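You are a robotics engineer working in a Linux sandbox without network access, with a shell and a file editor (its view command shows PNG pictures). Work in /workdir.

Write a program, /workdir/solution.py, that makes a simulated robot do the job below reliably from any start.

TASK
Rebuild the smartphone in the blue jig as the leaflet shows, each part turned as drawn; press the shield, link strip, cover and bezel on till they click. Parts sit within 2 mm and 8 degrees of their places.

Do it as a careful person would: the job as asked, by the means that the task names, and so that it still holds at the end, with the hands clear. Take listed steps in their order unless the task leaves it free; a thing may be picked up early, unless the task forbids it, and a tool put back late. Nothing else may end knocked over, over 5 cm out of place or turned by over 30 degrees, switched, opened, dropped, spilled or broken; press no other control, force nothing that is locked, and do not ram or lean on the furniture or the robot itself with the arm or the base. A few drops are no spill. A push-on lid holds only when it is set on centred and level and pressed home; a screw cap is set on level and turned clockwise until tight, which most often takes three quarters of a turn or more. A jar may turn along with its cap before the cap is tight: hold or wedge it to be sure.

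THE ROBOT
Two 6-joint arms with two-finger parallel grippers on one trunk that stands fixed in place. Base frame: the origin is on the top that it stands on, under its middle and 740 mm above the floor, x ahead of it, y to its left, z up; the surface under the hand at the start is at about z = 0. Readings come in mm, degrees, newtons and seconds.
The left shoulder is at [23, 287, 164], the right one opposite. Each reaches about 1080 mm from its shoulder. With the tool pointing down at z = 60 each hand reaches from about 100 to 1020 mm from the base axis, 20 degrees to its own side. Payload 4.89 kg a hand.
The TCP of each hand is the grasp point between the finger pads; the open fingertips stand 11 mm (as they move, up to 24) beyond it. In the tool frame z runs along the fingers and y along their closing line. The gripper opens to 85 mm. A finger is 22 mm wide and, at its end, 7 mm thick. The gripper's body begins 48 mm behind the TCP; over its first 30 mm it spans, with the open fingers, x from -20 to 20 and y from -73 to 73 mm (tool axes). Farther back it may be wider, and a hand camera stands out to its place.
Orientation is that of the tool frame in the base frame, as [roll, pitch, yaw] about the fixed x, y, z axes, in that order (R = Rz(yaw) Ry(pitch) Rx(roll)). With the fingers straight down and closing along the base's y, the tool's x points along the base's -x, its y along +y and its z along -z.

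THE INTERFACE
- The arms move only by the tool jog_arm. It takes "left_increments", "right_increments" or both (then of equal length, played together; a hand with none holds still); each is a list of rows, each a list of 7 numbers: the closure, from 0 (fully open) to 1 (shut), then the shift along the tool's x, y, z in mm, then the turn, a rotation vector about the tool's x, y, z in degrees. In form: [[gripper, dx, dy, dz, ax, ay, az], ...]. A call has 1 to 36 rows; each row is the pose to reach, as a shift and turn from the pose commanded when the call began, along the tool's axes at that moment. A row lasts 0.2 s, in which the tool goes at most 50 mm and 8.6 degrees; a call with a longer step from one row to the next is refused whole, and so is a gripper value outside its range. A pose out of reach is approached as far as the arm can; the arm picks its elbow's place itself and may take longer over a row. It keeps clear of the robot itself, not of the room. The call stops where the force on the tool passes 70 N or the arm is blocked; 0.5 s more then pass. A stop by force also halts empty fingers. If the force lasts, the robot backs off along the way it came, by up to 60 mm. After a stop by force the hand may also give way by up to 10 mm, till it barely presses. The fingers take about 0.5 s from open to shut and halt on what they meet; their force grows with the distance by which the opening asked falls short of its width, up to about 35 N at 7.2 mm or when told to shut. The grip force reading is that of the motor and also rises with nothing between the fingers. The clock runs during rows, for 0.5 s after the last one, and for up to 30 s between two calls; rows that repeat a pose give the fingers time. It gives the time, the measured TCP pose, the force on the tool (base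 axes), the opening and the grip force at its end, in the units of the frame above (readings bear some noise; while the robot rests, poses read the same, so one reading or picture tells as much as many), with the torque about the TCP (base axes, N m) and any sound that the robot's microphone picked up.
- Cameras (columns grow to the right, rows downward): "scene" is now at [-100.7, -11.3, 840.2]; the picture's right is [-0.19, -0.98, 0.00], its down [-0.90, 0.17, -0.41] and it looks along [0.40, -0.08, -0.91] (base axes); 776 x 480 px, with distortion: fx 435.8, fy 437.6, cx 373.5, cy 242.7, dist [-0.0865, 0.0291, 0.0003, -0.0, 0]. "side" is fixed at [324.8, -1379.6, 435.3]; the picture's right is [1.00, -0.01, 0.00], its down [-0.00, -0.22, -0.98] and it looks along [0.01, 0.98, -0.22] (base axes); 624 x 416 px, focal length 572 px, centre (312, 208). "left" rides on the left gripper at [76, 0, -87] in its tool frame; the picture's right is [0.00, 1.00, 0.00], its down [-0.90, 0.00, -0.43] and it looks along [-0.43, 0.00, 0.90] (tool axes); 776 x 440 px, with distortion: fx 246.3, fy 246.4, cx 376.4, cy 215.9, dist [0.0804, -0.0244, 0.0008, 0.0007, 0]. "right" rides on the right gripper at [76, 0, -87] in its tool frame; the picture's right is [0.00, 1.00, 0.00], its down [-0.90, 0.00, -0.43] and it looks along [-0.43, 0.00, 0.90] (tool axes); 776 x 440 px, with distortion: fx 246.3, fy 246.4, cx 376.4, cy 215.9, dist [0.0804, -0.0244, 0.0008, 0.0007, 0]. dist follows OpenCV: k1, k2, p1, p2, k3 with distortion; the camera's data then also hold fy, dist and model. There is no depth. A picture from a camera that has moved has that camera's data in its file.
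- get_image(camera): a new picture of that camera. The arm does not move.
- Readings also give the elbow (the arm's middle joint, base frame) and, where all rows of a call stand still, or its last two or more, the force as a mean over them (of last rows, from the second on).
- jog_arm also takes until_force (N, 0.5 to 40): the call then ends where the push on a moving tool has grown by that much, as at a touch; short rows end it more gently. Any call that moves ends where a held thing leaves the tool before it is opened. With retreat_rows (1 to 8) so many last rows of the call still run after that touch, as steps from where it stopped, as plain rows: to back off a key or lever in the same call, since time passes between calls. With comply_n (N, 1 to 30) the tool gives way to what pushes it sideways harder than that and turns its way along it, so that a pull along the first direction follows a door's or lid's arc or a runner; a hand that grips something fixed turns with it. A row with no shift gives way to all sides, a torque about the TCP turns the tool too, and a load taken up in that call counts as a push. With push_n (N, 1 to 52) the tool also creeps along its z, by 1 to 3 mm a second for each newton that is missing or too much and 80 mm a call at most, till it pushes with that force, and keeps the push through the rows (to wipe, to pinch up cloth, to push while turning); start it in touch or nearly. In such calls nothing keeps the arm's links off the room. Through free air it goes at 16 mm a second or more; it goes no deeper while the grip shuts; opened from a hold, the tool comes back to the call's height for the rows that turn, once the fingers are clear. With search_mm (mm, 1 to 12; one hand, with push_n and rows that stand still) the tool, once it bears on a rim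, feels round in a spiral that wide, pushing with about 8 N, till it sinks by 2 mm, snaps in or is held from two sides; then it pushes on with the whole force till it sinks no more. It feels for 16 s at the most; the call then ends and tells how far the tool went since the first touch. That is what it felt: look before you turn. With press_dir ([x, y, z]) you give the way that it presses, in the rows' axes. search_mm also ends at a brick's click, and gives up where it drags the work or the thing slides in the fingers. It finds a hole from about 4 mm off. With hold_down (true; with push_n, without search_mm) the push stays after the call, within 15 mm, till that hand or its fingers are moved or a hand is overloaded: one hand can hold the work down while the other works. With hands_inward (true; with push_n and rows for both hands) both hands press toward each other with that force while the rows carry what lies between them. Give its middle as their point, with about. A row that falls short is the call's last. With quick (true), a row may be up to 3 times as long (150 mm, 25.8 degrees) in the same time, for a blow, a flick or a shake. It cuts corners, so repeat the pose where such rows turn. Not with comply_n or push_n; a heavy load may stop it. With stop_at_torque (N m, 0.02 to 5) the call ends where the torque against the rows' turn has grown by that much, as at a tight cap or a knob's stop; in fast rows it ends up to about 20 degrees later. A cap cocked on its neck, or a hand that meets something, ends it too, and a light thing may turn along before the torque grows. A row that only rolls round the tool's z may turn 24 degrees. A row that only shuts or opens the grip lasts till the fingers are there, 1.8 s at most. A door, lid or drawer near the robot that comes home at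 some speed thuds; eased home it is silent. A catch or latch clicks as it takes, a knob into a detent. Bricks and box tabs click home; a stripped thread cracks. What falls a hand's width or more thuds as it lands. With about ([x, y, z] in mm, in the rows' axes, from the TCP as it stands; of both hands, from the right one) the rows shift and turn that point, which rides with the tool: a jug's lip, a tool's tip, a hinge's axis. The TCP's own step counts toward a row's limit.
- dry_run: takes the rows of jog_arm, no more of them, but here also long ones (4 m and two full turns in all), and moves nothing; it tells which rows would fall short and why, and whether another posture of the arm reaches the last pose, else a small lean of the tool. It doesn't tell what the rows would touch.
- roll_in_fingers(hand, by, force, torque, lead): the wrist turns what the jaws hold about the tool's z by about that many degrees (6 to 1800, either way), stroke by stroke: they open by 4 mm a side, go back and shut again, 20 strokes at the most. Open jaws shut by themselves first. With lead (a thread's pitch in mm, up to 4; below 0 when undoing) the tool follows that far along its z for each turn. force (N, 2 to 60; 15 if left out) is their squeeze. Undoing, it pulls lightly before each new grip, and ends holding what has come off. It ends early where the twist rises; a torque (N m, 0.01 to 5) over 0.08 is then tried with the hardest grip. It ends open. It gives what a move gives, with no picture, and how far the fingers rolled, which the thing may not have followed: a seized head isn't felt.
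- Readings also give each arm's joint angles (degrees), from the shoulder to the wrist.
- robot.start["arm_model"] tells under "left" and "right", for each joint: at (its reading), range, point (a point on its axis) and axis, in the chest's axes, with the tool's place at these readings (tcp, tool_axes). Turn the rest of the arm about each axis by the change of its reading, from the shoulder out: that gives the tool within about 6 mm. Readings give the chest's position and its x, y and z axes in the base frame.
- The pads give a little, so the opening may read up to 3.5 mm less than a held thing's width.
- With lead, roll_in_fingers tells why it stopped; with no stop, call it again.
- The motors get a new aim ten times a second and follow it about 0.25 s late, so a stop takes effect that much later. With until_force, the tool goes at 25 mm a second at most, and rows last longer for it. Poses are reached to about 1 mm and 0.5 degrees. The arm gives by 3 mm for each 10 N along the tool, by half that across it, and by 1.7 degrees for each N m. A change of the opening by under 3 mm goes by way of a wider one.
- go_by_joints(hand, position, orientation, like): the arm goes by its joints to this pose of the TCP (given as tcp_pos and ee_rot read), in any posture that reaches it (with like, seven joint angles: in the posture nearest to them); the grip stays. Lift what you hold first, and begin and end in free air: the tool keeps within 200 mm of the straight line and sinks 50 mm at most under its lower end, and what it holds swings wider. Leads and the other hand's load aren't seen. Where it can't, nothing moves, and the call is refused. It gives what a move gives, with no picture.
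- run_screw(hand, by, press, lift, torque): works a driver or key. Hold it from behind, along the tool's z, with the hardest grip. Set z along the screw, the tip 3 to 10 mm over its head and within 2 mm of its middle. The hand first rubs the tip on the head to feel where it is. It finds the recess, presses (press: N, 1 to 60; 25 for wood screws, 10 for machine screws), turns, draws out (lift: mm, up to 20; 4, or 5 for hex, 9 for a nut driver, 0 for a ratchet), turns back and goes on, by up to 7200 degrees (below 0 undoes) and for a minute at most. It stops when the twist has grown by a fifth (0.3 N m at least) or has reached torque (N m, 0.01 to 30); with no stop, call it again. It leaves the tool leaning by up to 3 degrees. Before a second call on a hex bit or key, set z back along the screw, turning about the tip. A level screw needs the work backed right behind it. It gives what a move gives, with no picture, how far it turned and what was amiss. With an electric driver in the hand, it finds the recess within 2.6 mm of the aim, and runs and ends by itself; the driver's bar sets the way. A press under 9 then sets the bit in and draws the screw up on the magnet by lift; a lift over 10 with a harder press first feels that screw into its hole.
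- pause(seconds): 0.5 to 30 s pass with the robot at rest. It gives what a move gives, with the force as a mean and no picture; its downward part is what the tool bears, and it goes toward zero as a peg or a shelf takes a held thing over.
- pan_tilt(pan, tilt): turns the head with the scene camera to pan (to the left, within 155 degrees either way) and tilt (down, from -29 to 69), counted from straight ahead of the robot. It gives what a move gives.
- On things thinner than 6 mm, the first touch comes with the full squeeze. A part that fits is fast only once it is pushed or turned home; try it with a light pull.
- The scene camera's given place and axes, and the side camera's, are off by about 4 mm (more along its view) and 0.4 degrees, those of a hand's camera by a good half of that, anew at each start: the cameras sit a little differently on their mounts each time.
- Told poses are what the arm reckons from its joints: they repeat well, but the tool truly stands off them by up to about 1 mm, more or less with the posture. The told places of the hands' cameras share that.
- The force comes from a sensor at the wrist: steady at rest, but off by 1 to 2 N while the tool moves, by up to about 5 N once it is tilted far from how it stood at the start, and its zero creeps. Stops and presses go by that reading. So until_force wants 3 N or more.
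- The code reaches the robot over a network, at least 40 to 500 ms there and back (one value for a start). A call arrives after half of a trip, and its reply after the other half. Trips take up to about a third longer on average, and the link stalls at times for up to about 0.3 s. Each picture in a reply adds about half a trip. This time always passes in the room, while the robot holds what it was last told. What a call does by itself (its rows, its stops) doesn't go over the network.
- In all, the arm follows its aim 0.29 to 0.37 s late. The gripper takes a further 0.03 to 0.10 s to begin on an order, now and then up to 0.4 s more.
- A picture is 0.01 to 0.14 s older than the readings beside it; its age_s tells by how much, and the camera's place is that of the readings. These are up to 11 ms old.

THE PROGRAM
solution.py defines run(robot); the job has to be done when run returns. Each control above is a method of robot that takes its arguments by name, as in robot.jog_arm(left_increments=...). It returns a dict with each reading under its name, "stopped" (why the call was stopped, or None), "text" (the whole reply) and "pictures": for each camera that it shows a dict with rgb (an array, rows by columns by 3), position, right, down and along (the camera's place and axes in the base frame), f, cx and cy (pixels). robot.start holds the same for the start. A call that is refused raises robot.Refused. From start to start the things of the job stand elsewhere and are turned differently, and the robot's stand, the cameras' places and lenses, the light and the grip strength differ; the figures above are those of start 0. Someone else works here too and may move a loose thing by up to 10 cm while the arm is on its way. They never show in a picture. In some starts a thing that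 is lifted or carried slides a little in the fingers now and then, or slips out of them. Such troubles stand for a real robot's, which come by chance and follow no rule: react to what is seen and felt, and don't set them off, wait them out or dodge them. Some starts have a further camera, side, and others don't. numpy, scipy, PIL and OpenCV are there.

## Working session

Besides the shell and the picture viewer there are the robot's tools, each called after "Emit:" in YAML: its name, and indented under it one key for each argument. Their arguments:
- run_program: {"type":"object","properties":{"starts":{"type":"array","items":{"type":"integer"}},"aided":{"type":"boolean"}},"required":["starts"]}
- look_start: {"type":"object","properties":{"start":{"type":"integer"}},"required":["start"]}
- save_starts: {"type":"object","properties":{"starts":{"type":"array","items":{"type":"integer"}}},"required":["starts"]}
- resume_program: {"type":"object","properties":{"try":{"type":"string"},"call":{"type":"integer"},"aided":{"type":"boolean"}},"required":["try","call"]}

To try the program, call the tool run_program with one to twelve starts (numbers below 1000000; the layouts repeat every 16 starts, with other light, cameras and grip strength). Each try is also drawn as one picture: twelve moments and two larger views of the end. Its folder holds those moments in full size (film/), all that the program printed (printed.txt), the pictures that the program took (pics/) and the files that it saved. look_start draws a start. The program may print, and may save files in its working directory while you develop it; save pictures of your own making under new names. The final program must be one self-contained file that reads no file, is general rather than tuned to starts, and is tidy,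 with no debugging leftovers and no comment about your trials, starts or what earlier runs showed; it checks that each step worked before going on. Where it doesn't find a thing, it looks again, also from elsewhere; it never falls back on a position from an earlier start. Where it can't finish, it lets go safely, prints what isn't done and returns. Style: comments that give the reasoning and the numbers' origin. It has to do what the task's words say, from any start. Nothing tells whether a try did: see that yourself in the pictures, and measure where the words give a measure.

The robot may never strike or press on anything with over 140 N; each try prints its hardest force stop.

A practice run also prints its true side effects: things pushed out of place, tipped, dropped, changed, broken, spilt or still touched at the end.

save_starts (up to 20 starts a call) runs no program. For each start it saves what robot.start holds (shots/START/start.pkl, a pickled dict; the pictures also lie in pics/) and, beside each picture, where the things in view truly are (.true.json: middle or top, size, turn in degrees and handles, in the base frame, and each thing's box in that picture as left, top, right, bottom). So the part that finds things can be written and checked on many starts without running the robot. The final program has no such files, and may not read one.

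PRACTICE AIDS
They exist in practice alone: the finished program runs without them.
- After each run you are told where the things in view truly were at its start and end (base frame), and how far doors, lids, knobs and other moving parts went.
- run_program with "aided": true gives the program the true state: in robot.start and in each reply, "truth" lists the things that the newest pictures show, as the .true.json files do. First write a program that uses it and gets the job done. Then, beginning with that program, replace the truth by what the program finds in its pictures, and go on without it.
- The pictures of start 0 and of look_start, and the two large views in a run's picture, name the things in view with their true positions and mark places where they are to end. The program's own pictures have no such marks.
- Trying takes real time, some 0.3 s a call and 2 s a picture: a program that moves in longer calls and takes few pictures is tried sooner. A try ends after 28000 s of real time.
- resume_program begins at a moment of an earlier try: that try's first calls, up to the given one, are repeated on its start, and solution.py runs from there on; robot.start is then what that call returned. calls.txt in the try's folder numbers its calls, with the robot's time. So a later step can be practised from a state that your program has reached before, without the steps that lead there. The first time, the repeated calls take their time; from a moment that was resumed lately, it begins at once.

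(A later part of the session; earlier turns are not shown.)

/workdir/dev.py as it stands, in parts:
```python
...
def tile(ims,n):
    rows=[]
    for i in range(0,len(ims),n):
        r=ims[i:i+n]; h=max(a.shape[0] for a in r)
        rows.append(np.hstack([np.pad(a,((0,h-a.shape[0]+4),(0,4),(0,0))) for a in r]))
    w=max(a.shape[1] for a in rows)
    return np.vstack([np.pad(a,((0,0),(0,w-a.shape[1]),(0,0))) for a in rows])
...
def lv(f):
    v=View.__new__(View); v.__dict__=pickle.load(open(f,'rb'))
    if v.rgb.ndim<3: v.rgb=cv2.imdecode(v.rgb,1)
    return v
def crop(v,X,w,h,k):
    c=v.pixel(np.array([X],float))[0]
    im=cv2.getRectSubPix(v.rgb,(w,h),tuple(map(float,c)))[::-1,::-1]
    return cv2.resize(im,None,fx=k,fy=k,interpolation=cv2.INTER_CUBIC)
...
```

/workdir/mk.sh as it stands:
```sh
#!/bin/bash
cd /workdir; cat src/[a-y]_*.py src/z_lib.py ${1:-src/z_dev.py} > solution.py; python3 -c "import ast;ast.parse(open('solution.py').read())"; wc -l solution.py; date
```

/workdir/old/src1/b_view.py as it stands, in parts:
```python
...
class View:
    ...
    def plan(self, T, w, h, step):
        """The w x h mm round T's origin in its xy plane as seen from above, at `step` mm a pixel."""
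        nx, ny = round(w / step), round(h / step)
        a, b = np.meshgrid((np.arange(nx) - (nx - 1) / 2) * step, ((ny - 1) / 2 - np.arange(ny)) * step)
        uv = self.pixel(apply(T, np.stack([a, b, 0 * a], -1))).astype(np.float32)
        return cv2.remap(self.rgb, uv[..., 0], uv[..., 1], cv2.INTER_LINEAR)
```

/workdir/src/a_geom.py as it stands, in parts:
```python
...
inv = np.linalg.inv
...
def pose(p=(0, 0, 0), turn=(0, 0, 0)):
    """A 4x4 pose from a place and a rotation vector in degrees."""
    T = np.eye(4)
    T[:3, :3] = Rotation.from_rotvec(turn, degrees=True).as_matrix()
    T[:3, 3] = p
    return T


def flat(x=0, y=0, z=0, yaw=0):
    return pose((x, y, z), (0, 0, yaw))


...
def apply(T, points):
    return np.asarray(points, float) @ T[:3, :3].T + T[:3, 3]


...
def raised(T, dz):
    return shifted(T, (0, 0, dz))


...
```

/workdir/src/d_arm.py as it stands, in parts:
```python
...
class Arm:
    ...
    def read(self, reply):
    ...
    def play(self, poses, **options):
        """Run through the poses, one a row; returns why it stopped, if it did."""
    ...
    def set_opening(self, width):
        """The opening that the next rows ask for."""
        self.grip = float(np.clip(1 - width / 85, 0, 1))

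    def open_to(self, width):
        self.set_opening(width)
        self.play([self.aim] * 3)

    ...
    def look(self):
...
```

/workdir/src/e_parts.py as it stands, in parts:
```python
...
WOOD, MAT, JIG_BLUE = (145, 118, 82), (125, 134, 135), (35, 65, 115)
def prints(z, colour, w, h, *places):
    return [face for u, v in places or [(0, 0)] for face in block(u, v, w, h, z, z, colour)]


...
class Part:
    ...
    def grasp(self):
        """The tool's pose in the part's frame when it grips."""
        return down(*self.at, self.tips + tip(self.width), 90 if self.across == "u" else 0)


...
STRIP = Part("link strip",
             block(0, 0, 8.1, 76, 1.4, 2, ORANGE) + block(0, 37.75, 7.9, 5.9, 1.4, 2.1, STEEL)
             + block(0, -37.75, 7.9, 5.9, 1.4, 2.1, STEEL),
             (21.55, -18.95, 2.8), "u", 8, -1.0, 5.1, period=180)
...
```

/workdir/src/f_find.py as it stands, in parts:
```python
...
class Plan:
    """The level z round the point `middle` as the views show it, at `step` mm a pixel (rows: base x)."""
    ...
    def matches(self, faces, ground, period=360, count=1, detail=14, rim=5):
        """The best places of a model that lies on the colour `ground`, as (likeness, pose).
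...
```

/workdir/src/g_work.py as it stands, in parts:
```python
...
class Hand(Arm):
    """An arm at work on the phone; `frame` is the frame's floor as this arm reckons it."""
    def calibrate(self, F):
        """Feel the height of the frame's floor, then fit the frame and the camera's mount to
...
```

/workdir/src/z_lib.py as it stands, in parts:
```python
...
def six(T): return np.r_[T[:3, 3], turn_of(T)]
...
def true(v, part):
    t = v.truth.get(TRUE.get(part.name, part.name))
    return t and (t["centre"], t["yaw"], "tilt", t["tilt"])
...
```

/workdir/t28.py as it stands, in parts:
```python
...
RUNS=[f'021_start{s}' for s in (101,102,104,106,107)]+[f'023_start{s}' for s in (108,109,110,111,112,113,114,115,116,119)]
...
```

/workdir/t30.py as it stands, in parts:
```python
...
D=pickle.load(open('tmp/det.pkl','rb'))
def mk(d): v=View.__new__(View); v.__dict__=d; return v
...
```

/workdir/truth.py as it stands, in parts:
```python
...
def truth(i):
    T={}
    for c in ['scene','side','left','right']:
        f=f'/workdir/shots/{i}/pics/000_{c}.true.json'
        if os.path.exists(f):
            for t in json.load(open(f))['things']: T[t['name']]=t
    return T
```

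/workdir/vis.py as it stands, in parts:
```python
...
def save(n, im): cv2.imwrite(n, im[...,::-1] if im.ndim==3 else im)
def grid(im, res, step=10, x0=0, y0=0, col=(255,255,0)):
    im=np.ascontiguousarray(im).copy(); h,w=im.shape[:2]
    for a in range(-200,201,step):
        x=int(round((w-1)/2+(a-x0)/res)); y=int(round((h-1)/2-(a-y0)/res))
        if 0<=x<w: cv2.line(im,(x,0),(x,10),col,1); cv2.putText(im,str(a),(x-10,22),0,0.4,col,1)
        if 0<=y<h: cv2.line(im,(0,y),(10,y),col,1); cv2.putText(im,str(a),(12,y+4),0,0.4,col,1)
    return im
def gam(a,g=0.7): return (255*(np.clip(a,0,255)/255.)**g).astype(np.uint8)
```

```bash
cd /workdir; ls runs/024_start122/*battery* | head -40 | xargs -n1 basename | tr '\n' ' '; ls runs/024_start130/*strip* | xargs -n1 basename | tr '\n' ' '; cat > t37.py <<'E'
exec(open('dev.py').read())
ims=[]
for f in sorted(glob.glob('runs/024_start122/*battery_survey.pkl'))[:9]:
    v=lv(f); t=v.truth.get('flat battery')
    if t: print(f,t, v.T[:3,3])
for f in sorted(glob.glob('runs/024_start122/*battery_survey.pkl'))[3:6]:
    ims.append(gam(crop(lv(f),(340,-70,10),170,130,3),0.8))
for f in sorted(glob.glob('runs/024_start130/*strip_measure.pkl'))[1:4]:
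    v=lv(f); print(v.truth.get('link strip'),v.truth.get('parts rest')); ims.append(gam(crop(v,(174,-158,10),170,130,3),0.8))
save('tmp/a.png',tile(ims,3))
E
python3 t37.py; grep -nE "^[0-9]+ 7[345][0-9]\." runs/024_start130/calls.txt | head -20; grep -E "mount" runs/024_start130/log.txt
```

```text
086_battery_measure.pkl 087_battery_measure.pkl 088_battery_slip.pkl 089_battery_measure.pkl 090_battery_measure.pkl 091_battery_survey.pkl 092_battery_survey.pkl 093_battery_survey.pkl 094_battery_survey.pkl 095_battery_survey.pkl 096_battery_survey.pkl 097_battery_survey.pkl 098_battery_survey.pkl 099_battery_survey.pkl 100_battery_measure.pkl 101_battery_survey.pkl 102_battery_survey.pkl 103_battery_survey.pkl 104_battery_survey.pkl 105_battery_survey.pkl 106_battery_survey.pkl 107_battery_survey.pkl 108_battery_survey.pkl 109_battery_survey.pkl 110_battery_survey.pkl 111_battery_survey.pkl 112_battery_survey.pkl 113_battery_survey.pkl 114_battery_survey.pkl 115_battery_survey.pkl 116_battery_survey.pkl 117_battery_survey.pkl 118_battery_measure.pkl 119_battery_measure.pkl 120_battery_measure.pkl 121_battery_measure.pkl 122_battery_measure.pkl 123_battery_measure.pkl 124_battery_measure.pkl 125_battery_measure.pkl 100_link_strip_measure.pkl 101_link_strip_measure.pkl 102_link_strip_measure.pkl 103_link_strip_measure.pkl 104_link_strip_measure.pkl 105_link_strip_measure.pkl 106_link_strip_measure.pkl 107_link_strip_measure.pkl runs/024_start122/091_battery_survey.pkl {'name': 'flat battery', 'centre': [354.0, -92.0, 5.0], 'size': [43.0, 47.0, 4.0], 'yaw': -91.0, 'tilt': 8, 'foot_top_z': [0.0, 11.0]} [307.29 347.88 208.  ]
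runs/024_start122/092_battery_survey.pkl {'name': 'flat battery', 'centre': [354.0, -92.0, 5.0], 'size': [43.0, 47.0, 4.0], 'yaw': -91.0, 'tilt': 8, 'foot_top_z': [0.0, 11.0]} [307.59 262.38 208.1 ]
runs/024_start122/093_battery_survey.pkl {'name': 'flat battery', 'centre': [354.0, -92.0, 5.0], 'size': [43.0, 47.0, 4.0], 'yaw': -91.0, 'tilt': 8, 'foot_top_z': [0.0, 11.0]} [307.59 177.78 208.  ]
runs/024_start122/094_battery_survey.pkl {'name': 'flat battery', 'centre': [354.0, -92.0, 5.0], 'size': [43.0, 47.0, 4.0], 'yaw': -91.0, 'tilt': 8, 'foot_top_z': [0.0, 11.0]} [307.99  92.78 208.5 ]
runs/024_start122/095_battery_survey.pkl {'name': 'flat battery', 'centre': [354.0, -92.0, 5.0], 'size': [43.0, 47.0, 4.0], 'yaw': -91.0, 'tilt': 8, 'foot_top_z': [0.0, 11.0]} [307.39   7.48 208.3 ]
runs/024_start122/096_battery_survey.pkl {'name': 'flat battery', 'centre': [354.0, -92.0, 5.0], 'size': [43.0, 47.0, 4.0], 'yaw': -91.0, 'tilt': 8, 'foot_top_z': [0.0, 11.0]} [307.59 -77.52 208.4 ]
runs/024_start122/097_battery_survey.pkl {'name': 'flat battery', 'centre': [354.0, -92.0, 5.0], 'size': [43.0, 47.0, 4.0], 'yaw': -91.0, 'tilt': 8, 'foot_top_z': [0.0, 11.0]} [ 307.49 -162.02  207.9 ]
runs/024_start122/098_battery_survey.pkl {'name': 'flat battery', 'centre': [354.0, -92.0, 5.0], 'size': [43.0, 47.0, 4.0], 'yaw': -91.0, 'tilt': 8, 'foot_top_z': [0.0, 11.0]} [ 307.09 -246.62  207.9 ]
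runs/024_start122/099_battery_survey.pkl {'name': 'flat battery', 'centre': [354.0, -92.0, 5.0], 'size': [43.0, 47.0, 4.0], 'yaw': -91.0, 'tilt': 8, 'foot_top_z': [0.0, 11.0]} [ 307.69 -331.82  208.2 ]
{'name': 'link strip', 'centre': [174.0, -162.0, 14.0], 'size': [8.0, 82.0, 2.0], 'yaw': -77.0, 'tilt': 0, 'foot_top_z': [13.0, 15.0]} None
{'name': 'link strip', 'centre': [171.0, -149.0, 6.0], 'size': [8.0, 82.0, 2.0], 'yaw': 102.0, 'tilt': 180, 'foot_top_z': [5.0, 7.0]} None
{'name': 'link strip', 'centre': [171.0, -149.0, 6.0], 'size': [8.0, 82.0, 2.0], 'yaw': 102.0, 'tilt': 180, 'foot_top_z': [5.0, 7.0]} {'name': 'parts rest', 'centre': [189.0, -232.0, 8.0], 'size': [190.0, 250.0, 16.0], 'yaw': -77.0, 'tilt': 0, 'foot_top_z': [0.0, 16.0]}
384:384 731.2 s go_by_joints
385:385 733.0 s dry_run
386:386 733.4 s dry_run
387:387 737.9 s jog_arm
388:388 738.3 s get_image
389:389 741.0 s jog_arm
390:390 741.4 s get_image
391:391 744.0 s jog_arm
392:392 746.1 s jog_arm
393:393 748.0 s jog_arm
394:394 750.6 s jog_arm
395:395 752.0 s jog_arm
396:396 753.3 s go_by_joints
397:397 755.3 s dry_run
398:398 755.7 s dry_run
399:399 757.7 s jog_arm
400:400 758.2 s get_image
78 mount [74.886, -0.269, -86.261, -20.055, -19.93, 88.423] frame [276.393, -30.318, 22.4, 0.0, 0.0, -89.942]
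150 mount [76.609, -0.087, -88.375, -20.219, -20.055, 88.449] frame [277.098, -29.607, 22.9, 0.0, 0.0, -89.906]
```

View /workdir/tmp/a.png

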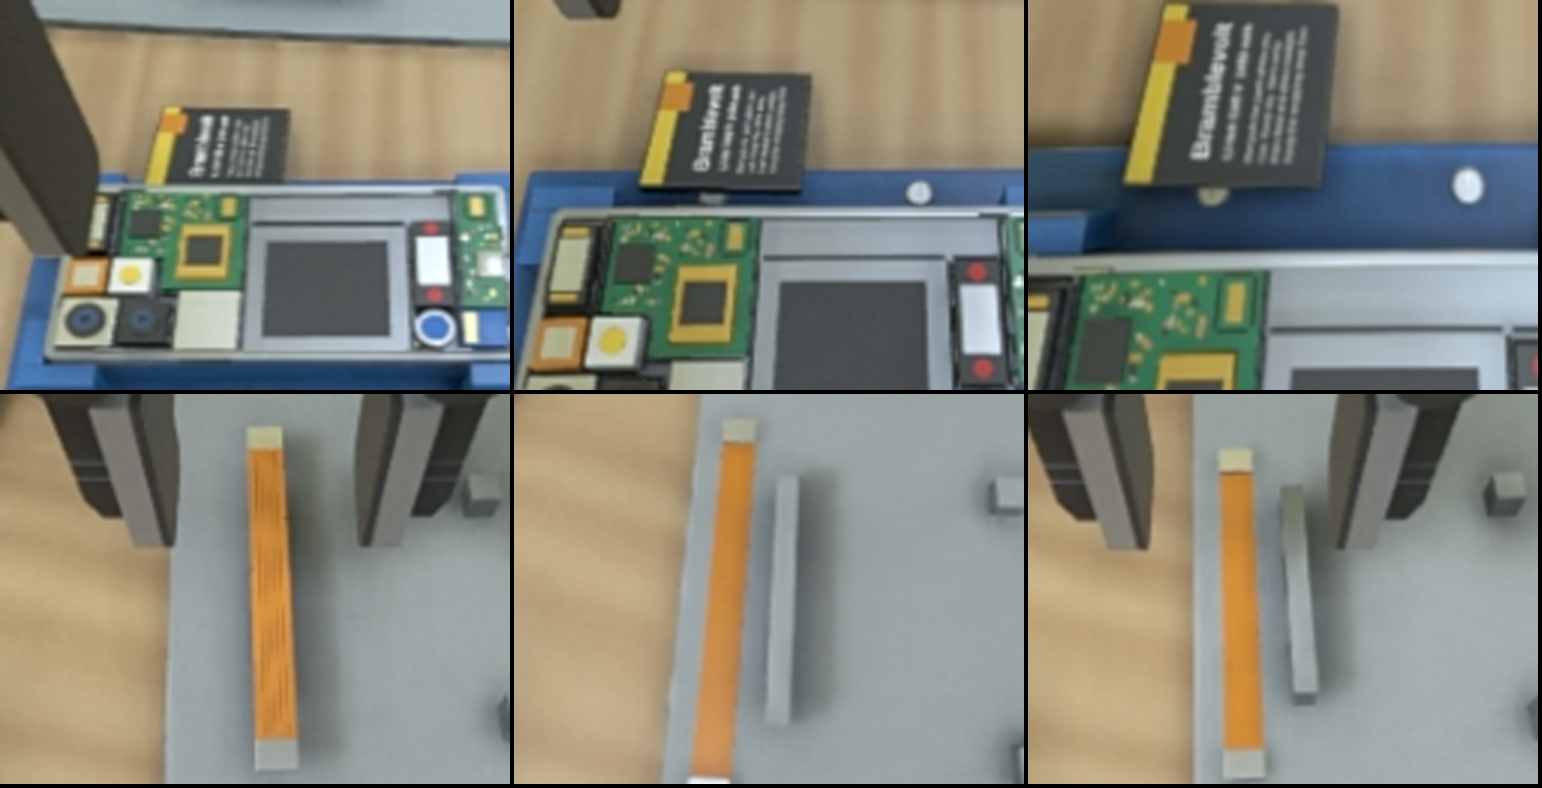

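```bash
cd /workdir; cat > src/z_dev.py <<'E'


def resumed(robot, m, f, side="left"):
    L = Hand.__new__(Hand); L.robot, L.side, L.heard, L.source = robot, side, [], None
    L.axis = np.array([60., 420. if side == "left" else -420.])
    L.read(robot.start); L.aim = L.T.copy(); L.set_opening(L.width)
    L.mount, L.frame = pose(m[:3], m[3:]), pose(f[:3], f[3:])
    return L
def run(robot):
    L = resumed(robot, [76.609, -0.087, -88.375, -20.219, -20.055, 88.449], [277.098, -29.607, 22.9, 0.0, 0.0, -89.906])
    G = flat(173.68, -161.55, 13.4, -77.31)
    print(six(inv(G @ STRIP.grasp()) @ L.T), L.width, L.force)
    L.look()
    L.open_to(5.5); print(six(inv(G @ STRIP.grasp()) @ L.T), L.width, L.force, L.reply["text"], true(L.look(), STRIP))
    L.open_to(5.5); print(six(inv(G @ STRIP.grasp()) @ L.T), L.width, L.force, true(L.look(), STRIP))
E
./mk.sh
```

```text
1021 solution.py
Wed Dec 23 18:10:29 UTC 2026
```

Emit:
resume_program:
  try: "024_start130"
  call: 392
  aided: true

```text
start 130: the program ran to its end; ended at 752 s after 5 calls; force stops 1, the hardest at 71 N; side effects: sp rest r is still touched; sp flex is still touched; picture: runs/025_start130/film.png
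truly, at the start (base frame, mm): large camera middle [287.0, 188.0, 16.0], turned -86.0 degrees; small camera middle [211.0, 188.0, 16.0], turned -90.0 degrees; selfie camera middle [221.0, 132.0, 15.0], turned -85.0 degrees; flash module middle [221.0, 76.0, 15.0], turned -94.0 degrees; earpiece middle [287.0, 76.0, 15.0], turned -89.0 degrees; loudspeaker middle [144.0, -293.0, 15.0], turned -74.0 degrees; headphone socket middle [155.0, -217.0, 15.0], turned -80.0 degrees; flat battery middle [269.0, -169.0, 15.0], turned -74.0 degrees; charging board middle [90.0, -238.0, 15.0], turned -77.0 degrees; logic board middle [287.0, 132.0, 15.0], turned -86.0 degrees; sim tray middle [107.0, 123.0, 14.0], turned -90.0 degrees; steel shield middle [159.0, 76.0, 14.0], turned -90.0 degrees; link strip middle [174.0, -162.0, 14.0], turned -77.0 degrees; back cover middle [255.0, -268.0, 15.0], turned -77.0 degrees; camera bezel middle [129.0, 188.0, 15.0], turned -90.0 degrees; yellow phone middle [459.0, 345.0, 31.0], turned -90.0 degrees
truly, at the end (base frame, mm): large camera middle [332.0, -10.0, 26.0], turned -90.0 degrees; small camera middle [316.0, -11.0, 26.0], turned -90.0 degrees; selfie camera middle [334.0, -26.0, 25.0], turned -89.0 degrees; flash module middle [322.0, -26.0, 25.0], turned -90.0 degrees; earpiece middle [334.0, -46.0, 25.0], turned -90.0 degrees; vibration motor middle [234.0, -9.0, 25.0], turned -86.0 degrees; loudspeaker middle [234.0, -31.0, 25.0], turned -90.0 degrees; headphone socket middle [220.0, -9.0, 25.0], turned -90.0 degrees; flat battery middle [265.0, -25.0, 25.0], turned -90.0 degrees; charging board middle [220.0, -37.0, 25.0], turned -90.0 degrees; logic board middle [308.0, -40.0, 25.0], turned -90.0 degrees; sim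 tray middle [107.0, 123.0, 14.0], turned -90.0 degrees; steel shield middle [301.0, -35.0, 27.0], turned -90.0 degrees; link strip middle [173.0, -159.0, 14.0], turned -78.0 degrees; back cover middle [255.0, -268.0, 15.0], turned -77.0 degrees; camera bezel middle [129.0, 188.0, 15.0], turned -90.0 degrees
[ 0.13 -0.23 -0.54 -0.    0.1   0.19] 14.0 [0.4 0.3 0.3]
[ 0.11 -0.13 -2.64  0.1   0.1   0.19] 2.1 [-0.9  0.4  5.7] t: 748.6
left_tcp_pos: [173.6, -161.7, 39.3]
left_ee_rot: [-179.9, -0.1, -167.5]
left_force: [-0.9, 0.4, 5.7]
left_mean force: [-0.36, 0.3, 4.31]
left_torque: [0.0, 0.04, 0.02]
left_width: 2.1
left_gripper_force: 9.1
left_joint angles: [65.8, 26.2, 0.0, 106.2, 132.4, 89.9, 78.3]
left_elbow: [130.0, 246.1, 546.1]
right_tcp_pos: [-303.3, -630.0, 430.2]
right_ee_rot: [180.0, 0.1, 30.1]
right_force: [-0.7, 0.6, -0.9]
right_mean force: [-0.79, 0.53, -0.85]
right_torque: [-0.09, -0.09, 0.03]
right_width: 84.7
right_gripper_force: 0.1
right_joint angles: [-168.6, -11.4, 0.0, 87.9, 76.6, 90.0, -18.7]
right_elbow: [143.9, -410.1, 581.1]
left joints allow a turn about the tool's z of: [250.0, -90.0]
chest position: [-0.0, 0.0, 164.0]
chest axes: [[1.0, 0.0, 0.0], [0.0, 1.0, 0.0], [0.0, 0.0, 1.0]]
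head pan, tilt: [-10.0, 62.1]
stops so far: 1, the hardest at 71 N ([173.0, -160.0, 15.0], -78.0, 'tilt', 41)
[ 0.03  0.67 -2.24 -0.1   0.1   0.19] 1.8 [-1.   2.3  5.4] ([173.0, -159.0, 14.0], -78.0, 'tilt', 45)
```

```bash
cd /workdir; cat > t37.py <<'E'
exec(open('dev.py').read())
ims=[]
for f in sorted(glob.glob('runs/025_start130/*.pkl')):
    v=lv(f); ims.append(gam(crop(v,(174,-162,14),70,110,7),0.7))
save('tmp/a.png',tile(ims,3))
E
python3 t37.py
python3 - <<'E'
s=open('/workdir/src/z_dev.py').read()
s=s[:s.index("    L.look()")]+'''    for w in (10.5, 7.2):
        L.open_to(w); print(w, six(inv(G @ STRIP.grasp()) @ L.T), L.width, L.force, L.reply["left_gripper_force"], true(L.look(), STRIP))
    L.play([raised(L.aim, 5)] * 3); print(L.width, L.reply["left_gripper_force"], true(L.look(), STRIP))
    L.play([raised(L.aim, -5)] * 3)
    for w in (6.5, 6.5, 5.5, 3, 6.5, 14, 6.5, 14, 6.5, 14, 5.5):
        L.open_to(w); print(w, six(inv(G @ STRIP.grasp()) @ L.T), L.width, L.force, L.reply["left_gripper_force"], true(L.look(), STRIP))
'''
open('/workdir/src/z_dev.py','w').write(s)
E
./mk.sh
```

```text
1024 solution.py
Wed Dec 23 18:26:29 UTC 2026
```

View /workdir/tmp/a.png

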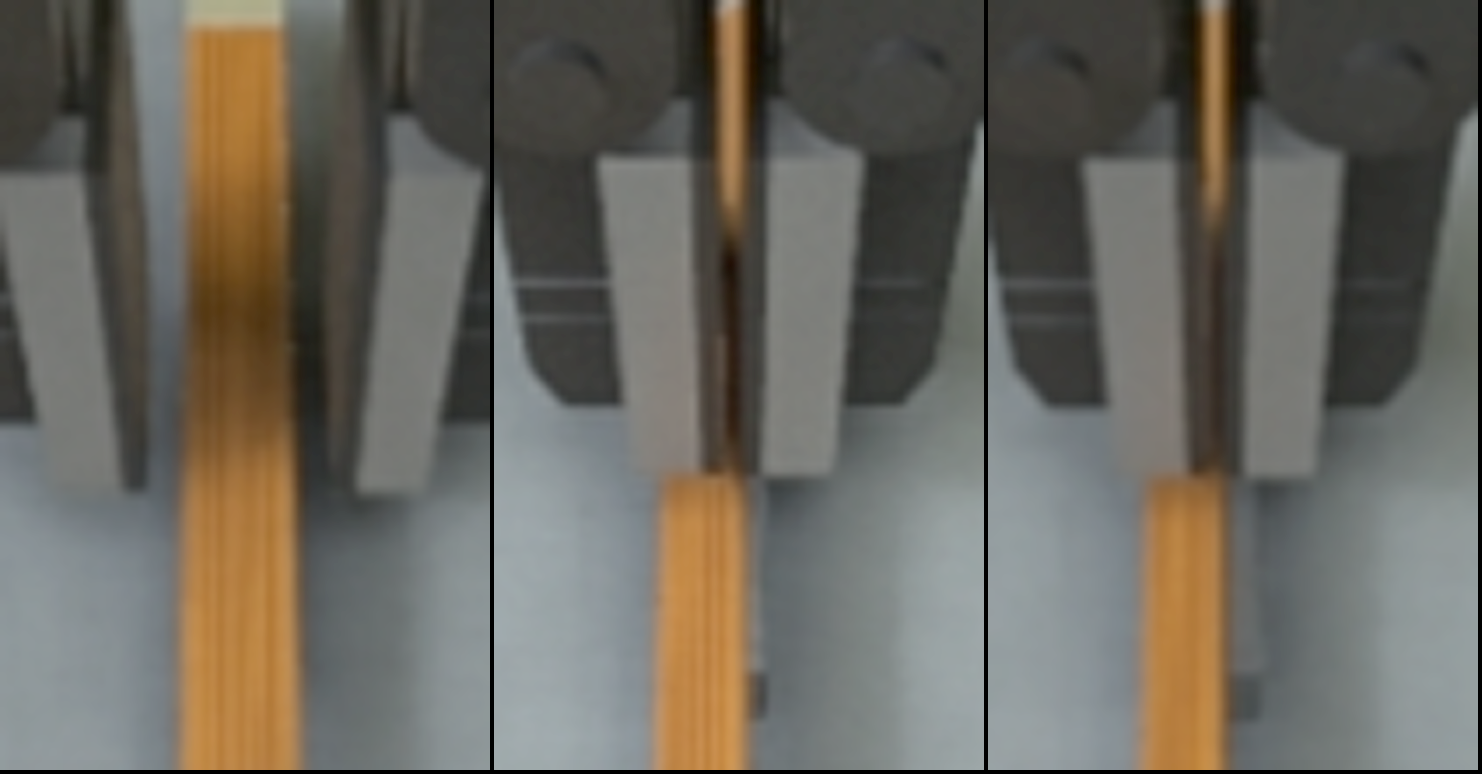

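Emit:
resume_program:
  try: "024_start130"
  call: 392
  aided: true

```text
start 130: the program ran to its end; ended at 783 s after 29 calls; force stops 0; side effects: none; picture: runs/026_start130/film.png
truly, at the start (base frame, mm): large camera middle [287.0, 188.0, 16.0], turned -86.0 degrees; small camera middle [211.0, 188.0, 16.0], turned -90.0 degrees; selfie camera middle [221.0, 132.0, 15.0], turned -85.0 degrees; flash module middle [221.0, 76.0, 15.0], turned -94.0 degrees; earpiece middle [287.0, 76.0, 15.0], turned -89.0 degrees; loudspeaker middle [144.0, -293.0, 15.0], turned -74.0 degrees; headphone socket middle [155.0, -217.0, 15.0], turned -80.0 degrees; flat battery middle [269.0, -169.0, 15.0], turned -74.0 degrees; charging board middle [90.0, -238.0, 15.0], turned -77.0 degrees; logic board middle [287.0, 132.0, 15.0], turned -86.0 degrees; sim tray middle [107.0, 123.0, 14.0], turned -90.0 degrees; steel shield middle [159.0, 76.0, 14.0], turned -90.0 degrees; link strip middle [174.0, -162.0, 14.0], turned -77.0 degrees; back cover middle [255.0, -268.0, 15.0], turned -77.0 degrees; camera bezel middle [129.0, 188.0, 15.0], turned -90.0 degrees; yellow phone middle [459.0, 345.0, 31.0], turned -90.0 degrees
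truly, at the end (base frame, mm): large camera middle [332.0, -10.0, 26.0], turned -90.0 degrees; small camera middle [316.0, -11.0, 26.0], turned -90.0 degrees; flash module middle [322.0, -26.0, 25.0], turned -90.0 degrees; earpiece middle [334.0, -46.0, 25.0], turned -90.0 degrees; vibration motor middle [234.0, -9.0, 25.0], turned -86.0 degrees; loudspeaker middle [234.0, -31.0, 25.0], turned -90.0 degrees; headphone socket middle [220.0, -9.0, 25.0], turned -90.0 degrees; flat battery middle [265.0, -25.0, 25.0], turned -90.0 degrees; charging board middle [220.0, -37.0, 25.0], turned -90.0 degrees; logic board middle [308.0, -40.0, 25.0], turned -90.0 degrees; sim tray middle [107.0, 123.0, 14.0], turned -90.0 degrees; steel shield middle [301.0, -35.0, 27.0], turned -90.0 degrees; link strip middle [172.0, -151.0, 6.0], turned 102.0 degrees; back cover middle [255.0, -268.0, 15.0], turned -77.0 degrees; camera bezel middle [129.0, 188.0, 15.0], turned -90.0 degrees; parts rest middle [189.0, -232.0, 8.0], turned -77.0 degrees
[ 0.13 -0.23 -0.54 -0.    0.1   0.19] 14.0 [0.4 0.3 0.3]
10.5 [ 0.13 -0.23 -0.54 -0.    0.1   0.19] 10.8 [0.  0.7 0.4] 0.1 ([174.0, -162.0, 14.0], -77.0, 'tilt', 0)
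7.2 [ 0.13 -0.23 -0.54 -0.    0.1   0.19] 8.0 [0.1 0.7 0.3] 2.1 ([174.0, -162.0, 15.0], -78.0, 'tilt', 6)
8.0 2.5 ([174.0, -162.0, 19.0], -78.0, 'tilt', 6)
6.5 [-0.1   0.34 -2.44 -0.1   0.1   0.19] 2.1 [-0.2  2.5  6.5] 9.3 ([173.0, -160.0, 14.0], -78.0, 'tilt', 44)
6.5 [-0.11  0.85 -1.94 -0.2   0.1   0.19] 2.1 [-0.1  3.5  6.3] 8.8 ([173.0, -159.0, 14.0], -78.0, 'tilt', 47)
5.5 [ 0.25 -0.3   0.56 -0.2  -0.    0.19] 5.2 [ 0.1 -0.5 -0.9] 1.2 ([172.0, -151.0, 6.0], 102.0, 'tilt', 180)
3 [ 0.25 -0.3   0.36 -0.3  -0.    0.09] 4.9 [0.  0.5 0. ] 22.5 ([172.0, -151.0, 7.0], 102.0, 'tilt', 180)
6.5 [ 0.18 -0.42  0.06 -0.2  -0.    0.09] 5.9 [-0.5  0.4  0. ] 0.1 ([172.0, -151.0, 6.0], 102.0, 'tilt', 180)
14 [ 0.27 -0.4   0.16 -0.2  -0.    0.09] 14.0 [0.  0.8 0.1] 0.0 ([172.0, -151.0, 6.0], 102.0, 'tilt', 180)
6.5 [ 0.18 -0.42  0.16 -0.2  -0.    0.09] 5.9 [-0.4  0.7  0. ] 0.0 ([172.0, -151.0, 6.0], 102.0, 'tilt', 180)
14 [ 0.27 -0.4   0.16 -0.2  -0.    0.09] 14.0 [0.  0.3 0.2] 0.1 ([172.0, -151.0, 6.0], 102.0, 'tilt', 180)
6.5 [ 0.27 -0.4   0.16 -0.2  -0.    0.09] 5.9 [0.  0.3 0.2] 0.0 ([172.0, -151.0, 6.0], 102.0, 'tilt', 180)
14 [ 0.27 -0.4   0.16 -0.2  -0.    0.09] 14.0 [-0.1  0.5  0. ] 0.1 ([172.0, -151.0, 6.0], 102.0, 'tilt', 180)
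5.5 [ 0.27 -0.4   0.16 -0.2  -0.    0.09] 6.3 [ 0.3  0.4 -0.1] 0.0 ([172.0, -151.0, 6.0], 102.0, 'tilt', 180)
```

```bash
cd /workdir; python3 - <<'E'
s=open('/workdir/src/z_dev.py').read()
s=s[:s.index("    for w in (10.5")]+'''    T = L.aim.copy()
    for dz, dy in ((-4, 0), (-4, 1), (-3, -1), (-3, 0), (-2, 1), (-2, 0), (-2, -1), (-1, 0), (-1, 1), (-1, -1)):
        for w in (7, 5.5):
            L.play([raised(T, dz) @ pose((0, dy, 0))] * 3)
            L.open_to(w); a = L.width, L.reply["left_gripper_force"], true(L.look(), STRIP)
            print(dz, dy, w, six(inv(G @ STRIP.grasp()) @ L.T)[:3], L.force, a)
            L.open_to(14)
'''
open('/workdir/src/z_dev.py','w').write(s)
E
./mk.sh
```

```text
1025 solution.py
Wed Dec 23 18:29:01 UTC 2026
```

Emit:
resume_program:
  try: "024_start130"
  call: 392
  aided: true

```text
start 130: the program ran to its end; ended at 869 s after 80 calls; force stops 0; side effects: none; picture: runs/027_start130/film.png
truly, at the start (base frame, mm): large camera middle [287.0, 188.0, 16.0], turned -86.0 degrees; small camera middle [211.0, 188.0, 16.0], turned -90.0 degrees; selfie camera middle [221.0, 132.0, 15.0], turned -85.0 degrees; flash module middle [221.0, 76.0, 15.0], turned -94.0 degrees; earpiece middle [287.0, 76.0, 15.0], turned -89.0 degrees; loudspeaker middle [144.0, -293.0, 15.0], turned -74.0 degrees; headphone socket middle [155.0, -217.0, 15.0], turned -80.0 degrees; flat battery middle [269.0, -169.0, 15.0], turned -74.0 degrees; charging board middle [90.0, -238.0, 15.0], turned -77.0 degrees; logic board middle [287.0, 132.0, 15.0], turned -86.0 degrees; sim tray middle [107.0, 123.0, 14.0], turned -90.0 degrees; steel shield middle [159.0, 76.0, 14.0], turned -90.0 degrees; link strip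 middle [174.0, -162.0, 14.0], turned -77.0 degrees; back cover middle [255.0, -268.0, 15.0], turned -77.0 degrees; camera bezel middle [129.0, 188.0, 15.0], turned -90.0 degrees; yellow phone middle [459.0, 345.0, 31.0], turned -90.0 degrees
truly, at the end (base frame, mm): large camera middle [332.0, -10.0, 26.0], turned -90.0 degrees; small camera middle [316.0, -11.0, 26.0], turned -90.0 degrees; flash module middle [322.0, -26.0, 25.0], turned -90.0 degrees; earpiece middle [334.0, -46.0, 25.0], turned -90.0 degrees; vibration motor middle [234.0, -9.0, 25.0], turned -86.0 degrees; loudspeaker middle [234.0, -31.0, 25.0], turned -90.0 degrees; headphone socket middle [220.0, -9.0, 25.0], turned -90.0 degrees; flat battery middle [265.0, -25.0, 25.0], turned -90.0 degrees; charging board middle [220.0, -37.0, 25.0], turned -90.0 degrees; logic board middle [308.0, -40.0, 25.0], turned -90.0 degrees; sim tray middle [107.0, 123.0, 14.0], turned -90.0 degrees; steel shield middle [301.0, -35.0, 27.0], turned -90.0 degrees; link strip middle [173.0, -163.0, 14.0], turned -78.0 degrees; back cover middle [255.0, -268.0, 15.0], turned -77.0 degrees; camera bezel middle [129.0, 188.0, 15.0], turned -90.0 degrees; parts rest middle [189.0, -232.0, 8.0], turned -77.0 degrees
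[ 0.13 -0.23 -0.54 -0.    0.1   0.19] 14.0 [0.4 0.3 0.3]
-4 0 7 [ 0.15 -0.32  3.56] [-0.1  0.   0. ] (8.0, 0.0, ([174.0, -162.0, 14.0], -78.0, 'tilt', 0))
-4 0 5.5 [ 0.15 -0.32  3.56] [0.  0.3 0.4] (8.0, 18.0, ([174.0, -162.0, 14.0], -78.0, 'tilt', 3))
-4 1 7 [-0.09  0.75  3.56] [-0.2 -0.1  0.2] (8.0, 0.1, ([173.0, -161.0, 14.0], -78.0, 'tilt', 0))
-4 1 5.5 [-0.09  0.75  3.66] [-0.1  0.4  0.1] (8.0, 18.1, ([173.0, -161.0, 14.0], -78.0, 'tilt', 0))
-3 -1 7 [-0.3  -1.04  3.06] [0.1 0.2 0.1] (8.0, 0.1, ([174.0, -163.0, 14.0], -78.0, 'tilt', 0))
-3 -1 5.5 [-0.34 -0.85  3.16] [-0.2  1.5 -0.1] (8.0, 18.1, ([174.0, -163.0, 14.0], -78.0, 'tilt', 0))
-3 0 7 [-0.37  0.17  3.16] [ 0.4 -0.2 -0.2] (7.7, 2.9, ([173.0, -161.0, 15.0], -77.0, 'tilt', 17))
-3 0 5.5 [-0.37  0.17  3.26] [ 0.   0.1 -0.1] (8.0, 5.7, ([174.0, -162.0, 15.0], -77.0, 'tilt', 8))
-2 1 7 [0.02 1.18 1.96] [ 0.   0.1 -0.2] (8.0, 2.6, ([173.0, -161.0, 14.0], -77.0, 'tilt', 4))
-2 1 5.5 [0.12 1.21 1.96] [-0.1  0.2 -0.5] (8.0, 4.6, ([173.0, -161.0, 15.0], -78.0, 'tilt', 1))
-2 0 7 [0.22 0.31 1.96] [ 0.3  0.7 -0.6] (8.0, 1.2, ([173.0, -161.0, 15.0], -78.0, 'tilt', 4))
-2 0 5.5 [0.22 0.31 1.96] [ 0.1  0.9 -0.5] (8.0, 4.0, ([173.0, -161.0, 14.0], -78.0, 'tilt', 3))
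-2 -1 7 [-0.08 -1.09  2.46] [-0.4  1.  -0.5] (8.0, 1.8, ([174.0, -163.0, 14.0], -78.0, 'tilt', 6))
-2 -1 5.5 [-0.08 -1.09  2.46] [-0.1  0.8 -0.6] (8.0, 4.4, ([174.0, -163.0, 15.0], -78.0, 'tilt', 1))
-1 0 7 [0.29 0.42 1.46] [ 0.3  0.3 -0.2] (8.0, 1.6, ([173.0, -161.0, 15.0], -78.0, 'tilt', 6))
-1 0 5.5 [0.29 0.42 1.46] [-0.2  0.1  0.5] (8.0, 18.2, ([173.0, -162.0, 14.0], -77.0, 'tilt', 0))
-1 1 7 [0.02 1.18 1.16] [ 0.5 -0.3  0. ] (7.7, 2.2, ([173.0, -160.0, 16.0], -78.0, 'tilt', 20))
-1 1 5.5 [0.02 1.18 1.26] [ 0.4 -0.3 -0.1] (8.0, 5.5, ([173.0, -161.0, 15.0], -78.0, 'tilt', 7))
-1 -1 7 [-0.14 -1.31  1.36] [-0.4  0.3 -0.3] (8.0, 2.2, ([173.0, -163.0, 14.0], -78.0, 'tilt', 1))
-1 -1 5.5 [-0.16 -1.21  1.46] [-0.5  0.8 -0.2] (8.0, 18.5, ([173.0, -163.0, 14.0], -78.0, 'tilt', 0))
```

```bash
cd /workdir; cat > t37.py <<'E'
exec(open('dev.py').read())
r='runs/024_start121'
F=pose([276.4,-29.888,22.9],[0,0,-90.006]); M=pose([73.68, 0.513, -84.682],[-20.132, -20.178, 87.93])
fs=sorted(glob.glob(r+'/*calibrate.pkl'))[8:]
V=[lv(f) for f in fs]
for v in V: v.T=v.tool@M
ims=[grid(gam(V[i].plan(raised(F,z),120,180,0.25),0.7),0.25) for i,z in ((0,0),(4,0),(6,0))]
save('tmp/a.png',tile(ims,3))
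v=lv(sorted(glob.glob(r+'/*bezel_inspect.pkl'))[0]); w=lv(sorted(glob.glob(r+'/*bezel_inspect.pkl'))[1])
save('tmp/b.png',gam(cv2.resize(np.vstack([v.rgb[::-1,::-1],w.rgb[::-1,::-1]]),None,fx=1.5,fy=1.5),0.8))
print({k:(t['centre'],t['size']) for k,t in V[0].truth.items() if 'phone' in k or 'jig' in k or 'rest' in k or 'frame' in k})
E
python3 t37.py
```

```text
{'headphone socket': ([138.0, -186.0, 15.0], [11.0, 13.0, 5.0])}
```

View /workdir/tmp/a.png

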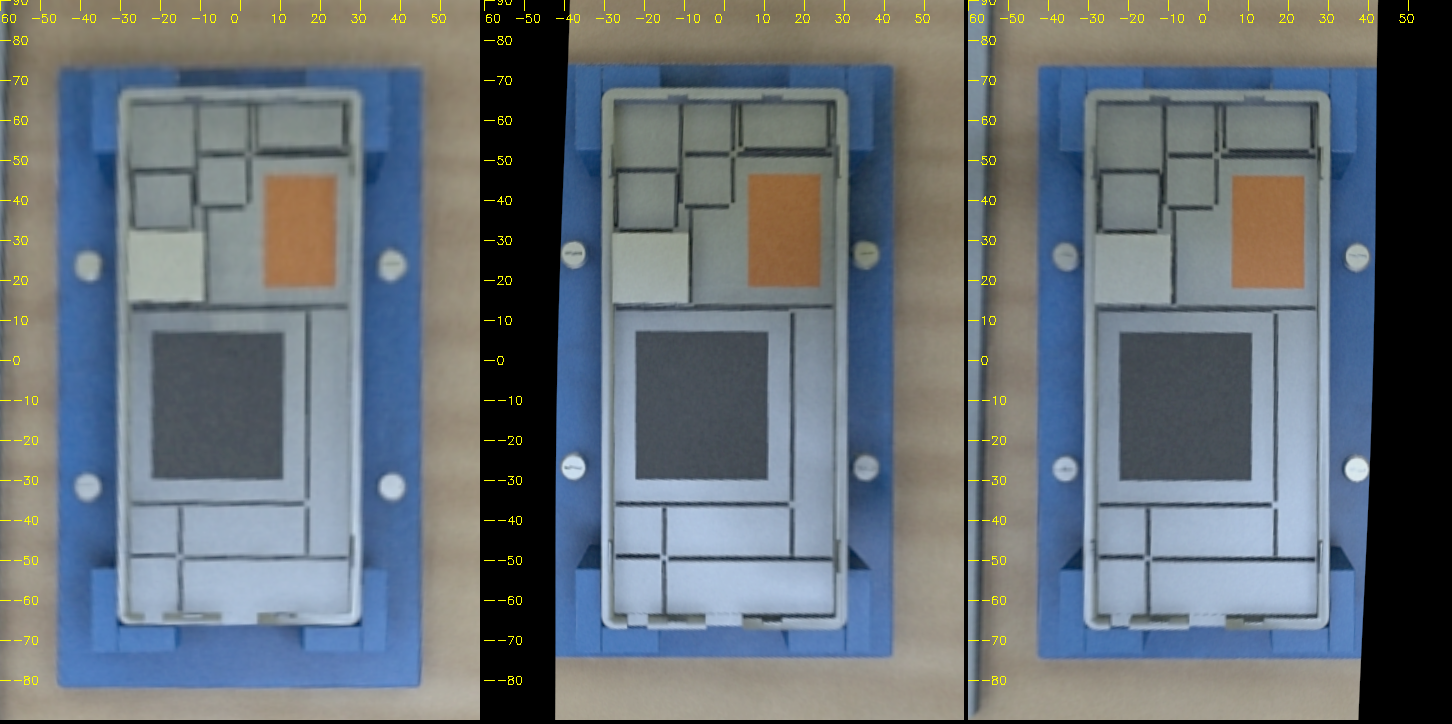

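View /workdir/tmp/b.png

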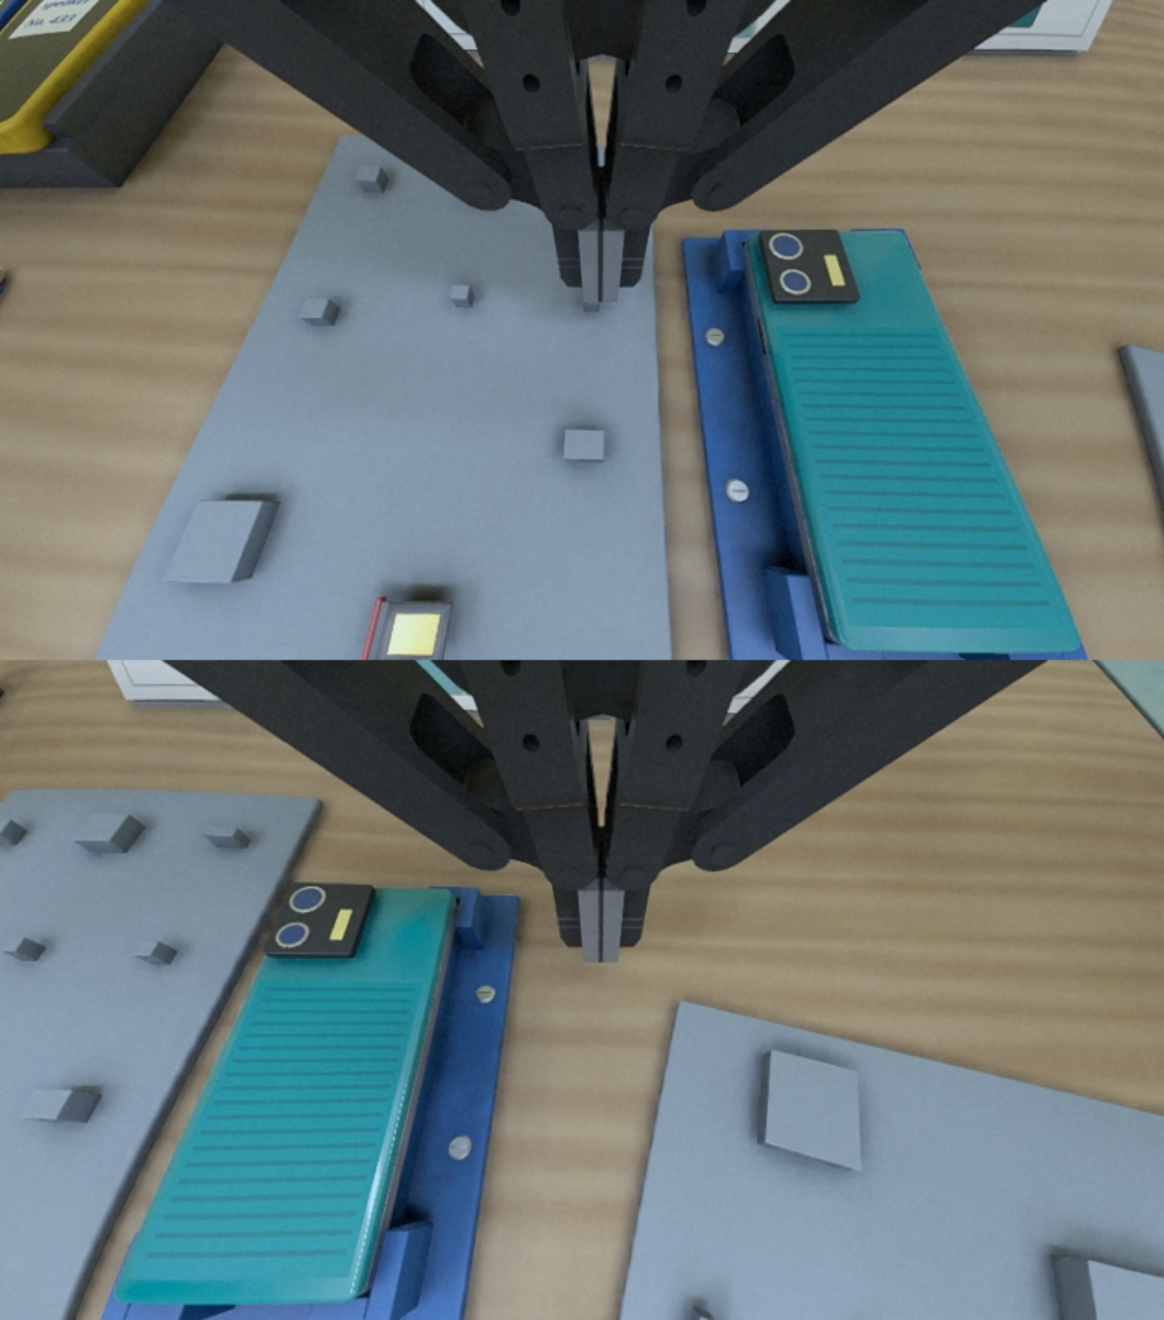

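```bash
cd /workdir; cat > t38.py <<'E'
from t30 import *
S=set()
for f in glob.glob('runs/024_start121/*.pkl')[::3]:
    t=lv(f).truth.get('parts rest')
    if t: S.add(str((t['centre'],t['size'],t['yaw'])))
print(S)
def one(r):
    fr=D[r]['fr']; t=time.time()
    P=Plan([mk(v) for v in D[r]['V']],(fr[0]-30,fr[1]-30),5,(500,900),3); t=time.time()
    m=P.matches(prints(0,MAT,190,250),WOOD,180,3,detail=60,rim=4)
    im=np.ascontiguousarray(P.rgb.astype(np.uint8))
    for l,G in m[:2]:
        c=(apply(G,prints(0,MAT,190,250)[0][0])[:,:2]-P.corner)/3
        cv2.polylines(im,[np.round(c[:,::-1]).astype(int)],True,(255,0,0),1)
    return im[::-1,::-1],[(round(l,2),six(G)[[0,1,5]].round()) for l,G in m],time.time()-t
if __name__=='__main__':
    R=Pool(2).map(one,RUNS)
    for r in R: print(r[1],round(r[2],1))
    save('tmp/a.png',tile([r[0] for r in R],5))
E
python3 t38.py
```

```text
{'([302.0, 120.0, 7.0], [170.0, 250.0, 15.0], -91.0)', '([162.0, -214.0, 8.0], [190.0, 250.0, 16.0], -105.0)'}
[(np.float64(0.44), array([ 266., -241.,  111.])), (np.float64(0.34), array([303., 104.,  92.])), (np.float64(0.19), array([ 459., -506.,   92.]))] 1.3
[(np.float64(0.49), array([341., 106.,  88.])), (np.float64(0.47), array([ 287., -290.,   75.])), (np.float64(0.22), array([ 396., -559.,  115.]))] 1.3
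[(np.float64(0.61), array([266., 155., 111.])), (np.float64(0.51), array([ 161., -219.,  111.])), (np.float64(0.2), array([ 459., -506.,   92.]))] 1.3
[(np.float64(0.63), array([251., 144.,  92.])), (np.float64(0.44), array([ 327., -244.,   88.])), (np.float64(0.24), array([ 509., -506.,   92.]))] 1.3
[(np.float64(0.61), array([259., 180.,  82.])), (np.float64(0.49), array([ 230., -223.,   88.])), (np.float64(0.38), array([495., -59.,   0.]))] 1.5
[(np.float64(0.5), array([296., 133.,  95.])), (np.float64(0.47), array([ 267., -249.,  108.])), (np.float64(0.22), array([477.,  20.,  20.]))] 1.4
[(np.float64(0.64), array([255., 110.,  98.])), (np.float64(0.41), array([ 266., -228.,   88.])), (np.float64(0.4), array([535., -57.,  16.]))] 1.3
[(np.float64(0.52), array([291., 130.,  85.])), (np.float64(0.46), array([ 277., -226.,   82.])), (np.float64(0.22), array([273., 388.,  88.]))] 1.4
[(np.float64(0.56), array([281., 166.,  75.])), (np.float64(0.5), array([ 227., -219.,   98.])), (np.float64(0.23), array([ 496., -124.,    0.]))] 1.5
[(np.float64(0.62), array([237., 112., 121.])), (np.float64(0.48), array([ 284., -298.,   95.])), (np.float64(0.36), array([ 542., -150.,    3.]))] 1.6
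[(np.float64(0.56), array([281., 134.,  88.])), (np.float64(0.45), array([ 274., -248.,   69.])), (np.float64(0.19), array([274., 388.,  88.]))] 1.5
[(np.float64(0.61), array([200., 133.,  92.])), (np.float64(0.52), array([ 189., -230.,  105.])), (np.float64(0.41), array([494.,  39.,   0.]))] 1.5
[(np.float64(0.63), array([247., 105.,  79.])), (np.float64(0.49), array([ 273., -283.,   82.])), (np.float64(0.36), array([545., -29.,   0.]))] 1.4
[(np.float64(0.64), array([193., 167.,  92.])), (np.float64(0.47), array([ 258., -247.,  101.])), (np.float64(0.38), array([495., -15.,   0.]))] 1.3
[(np.float64(0.64), array([237.,  98., 115.])), (np.float64(0.46), array([ 306., -280.,  118.])), (np.float64(0.29), array([ 498., -549.,   79.]))] 1.3
```

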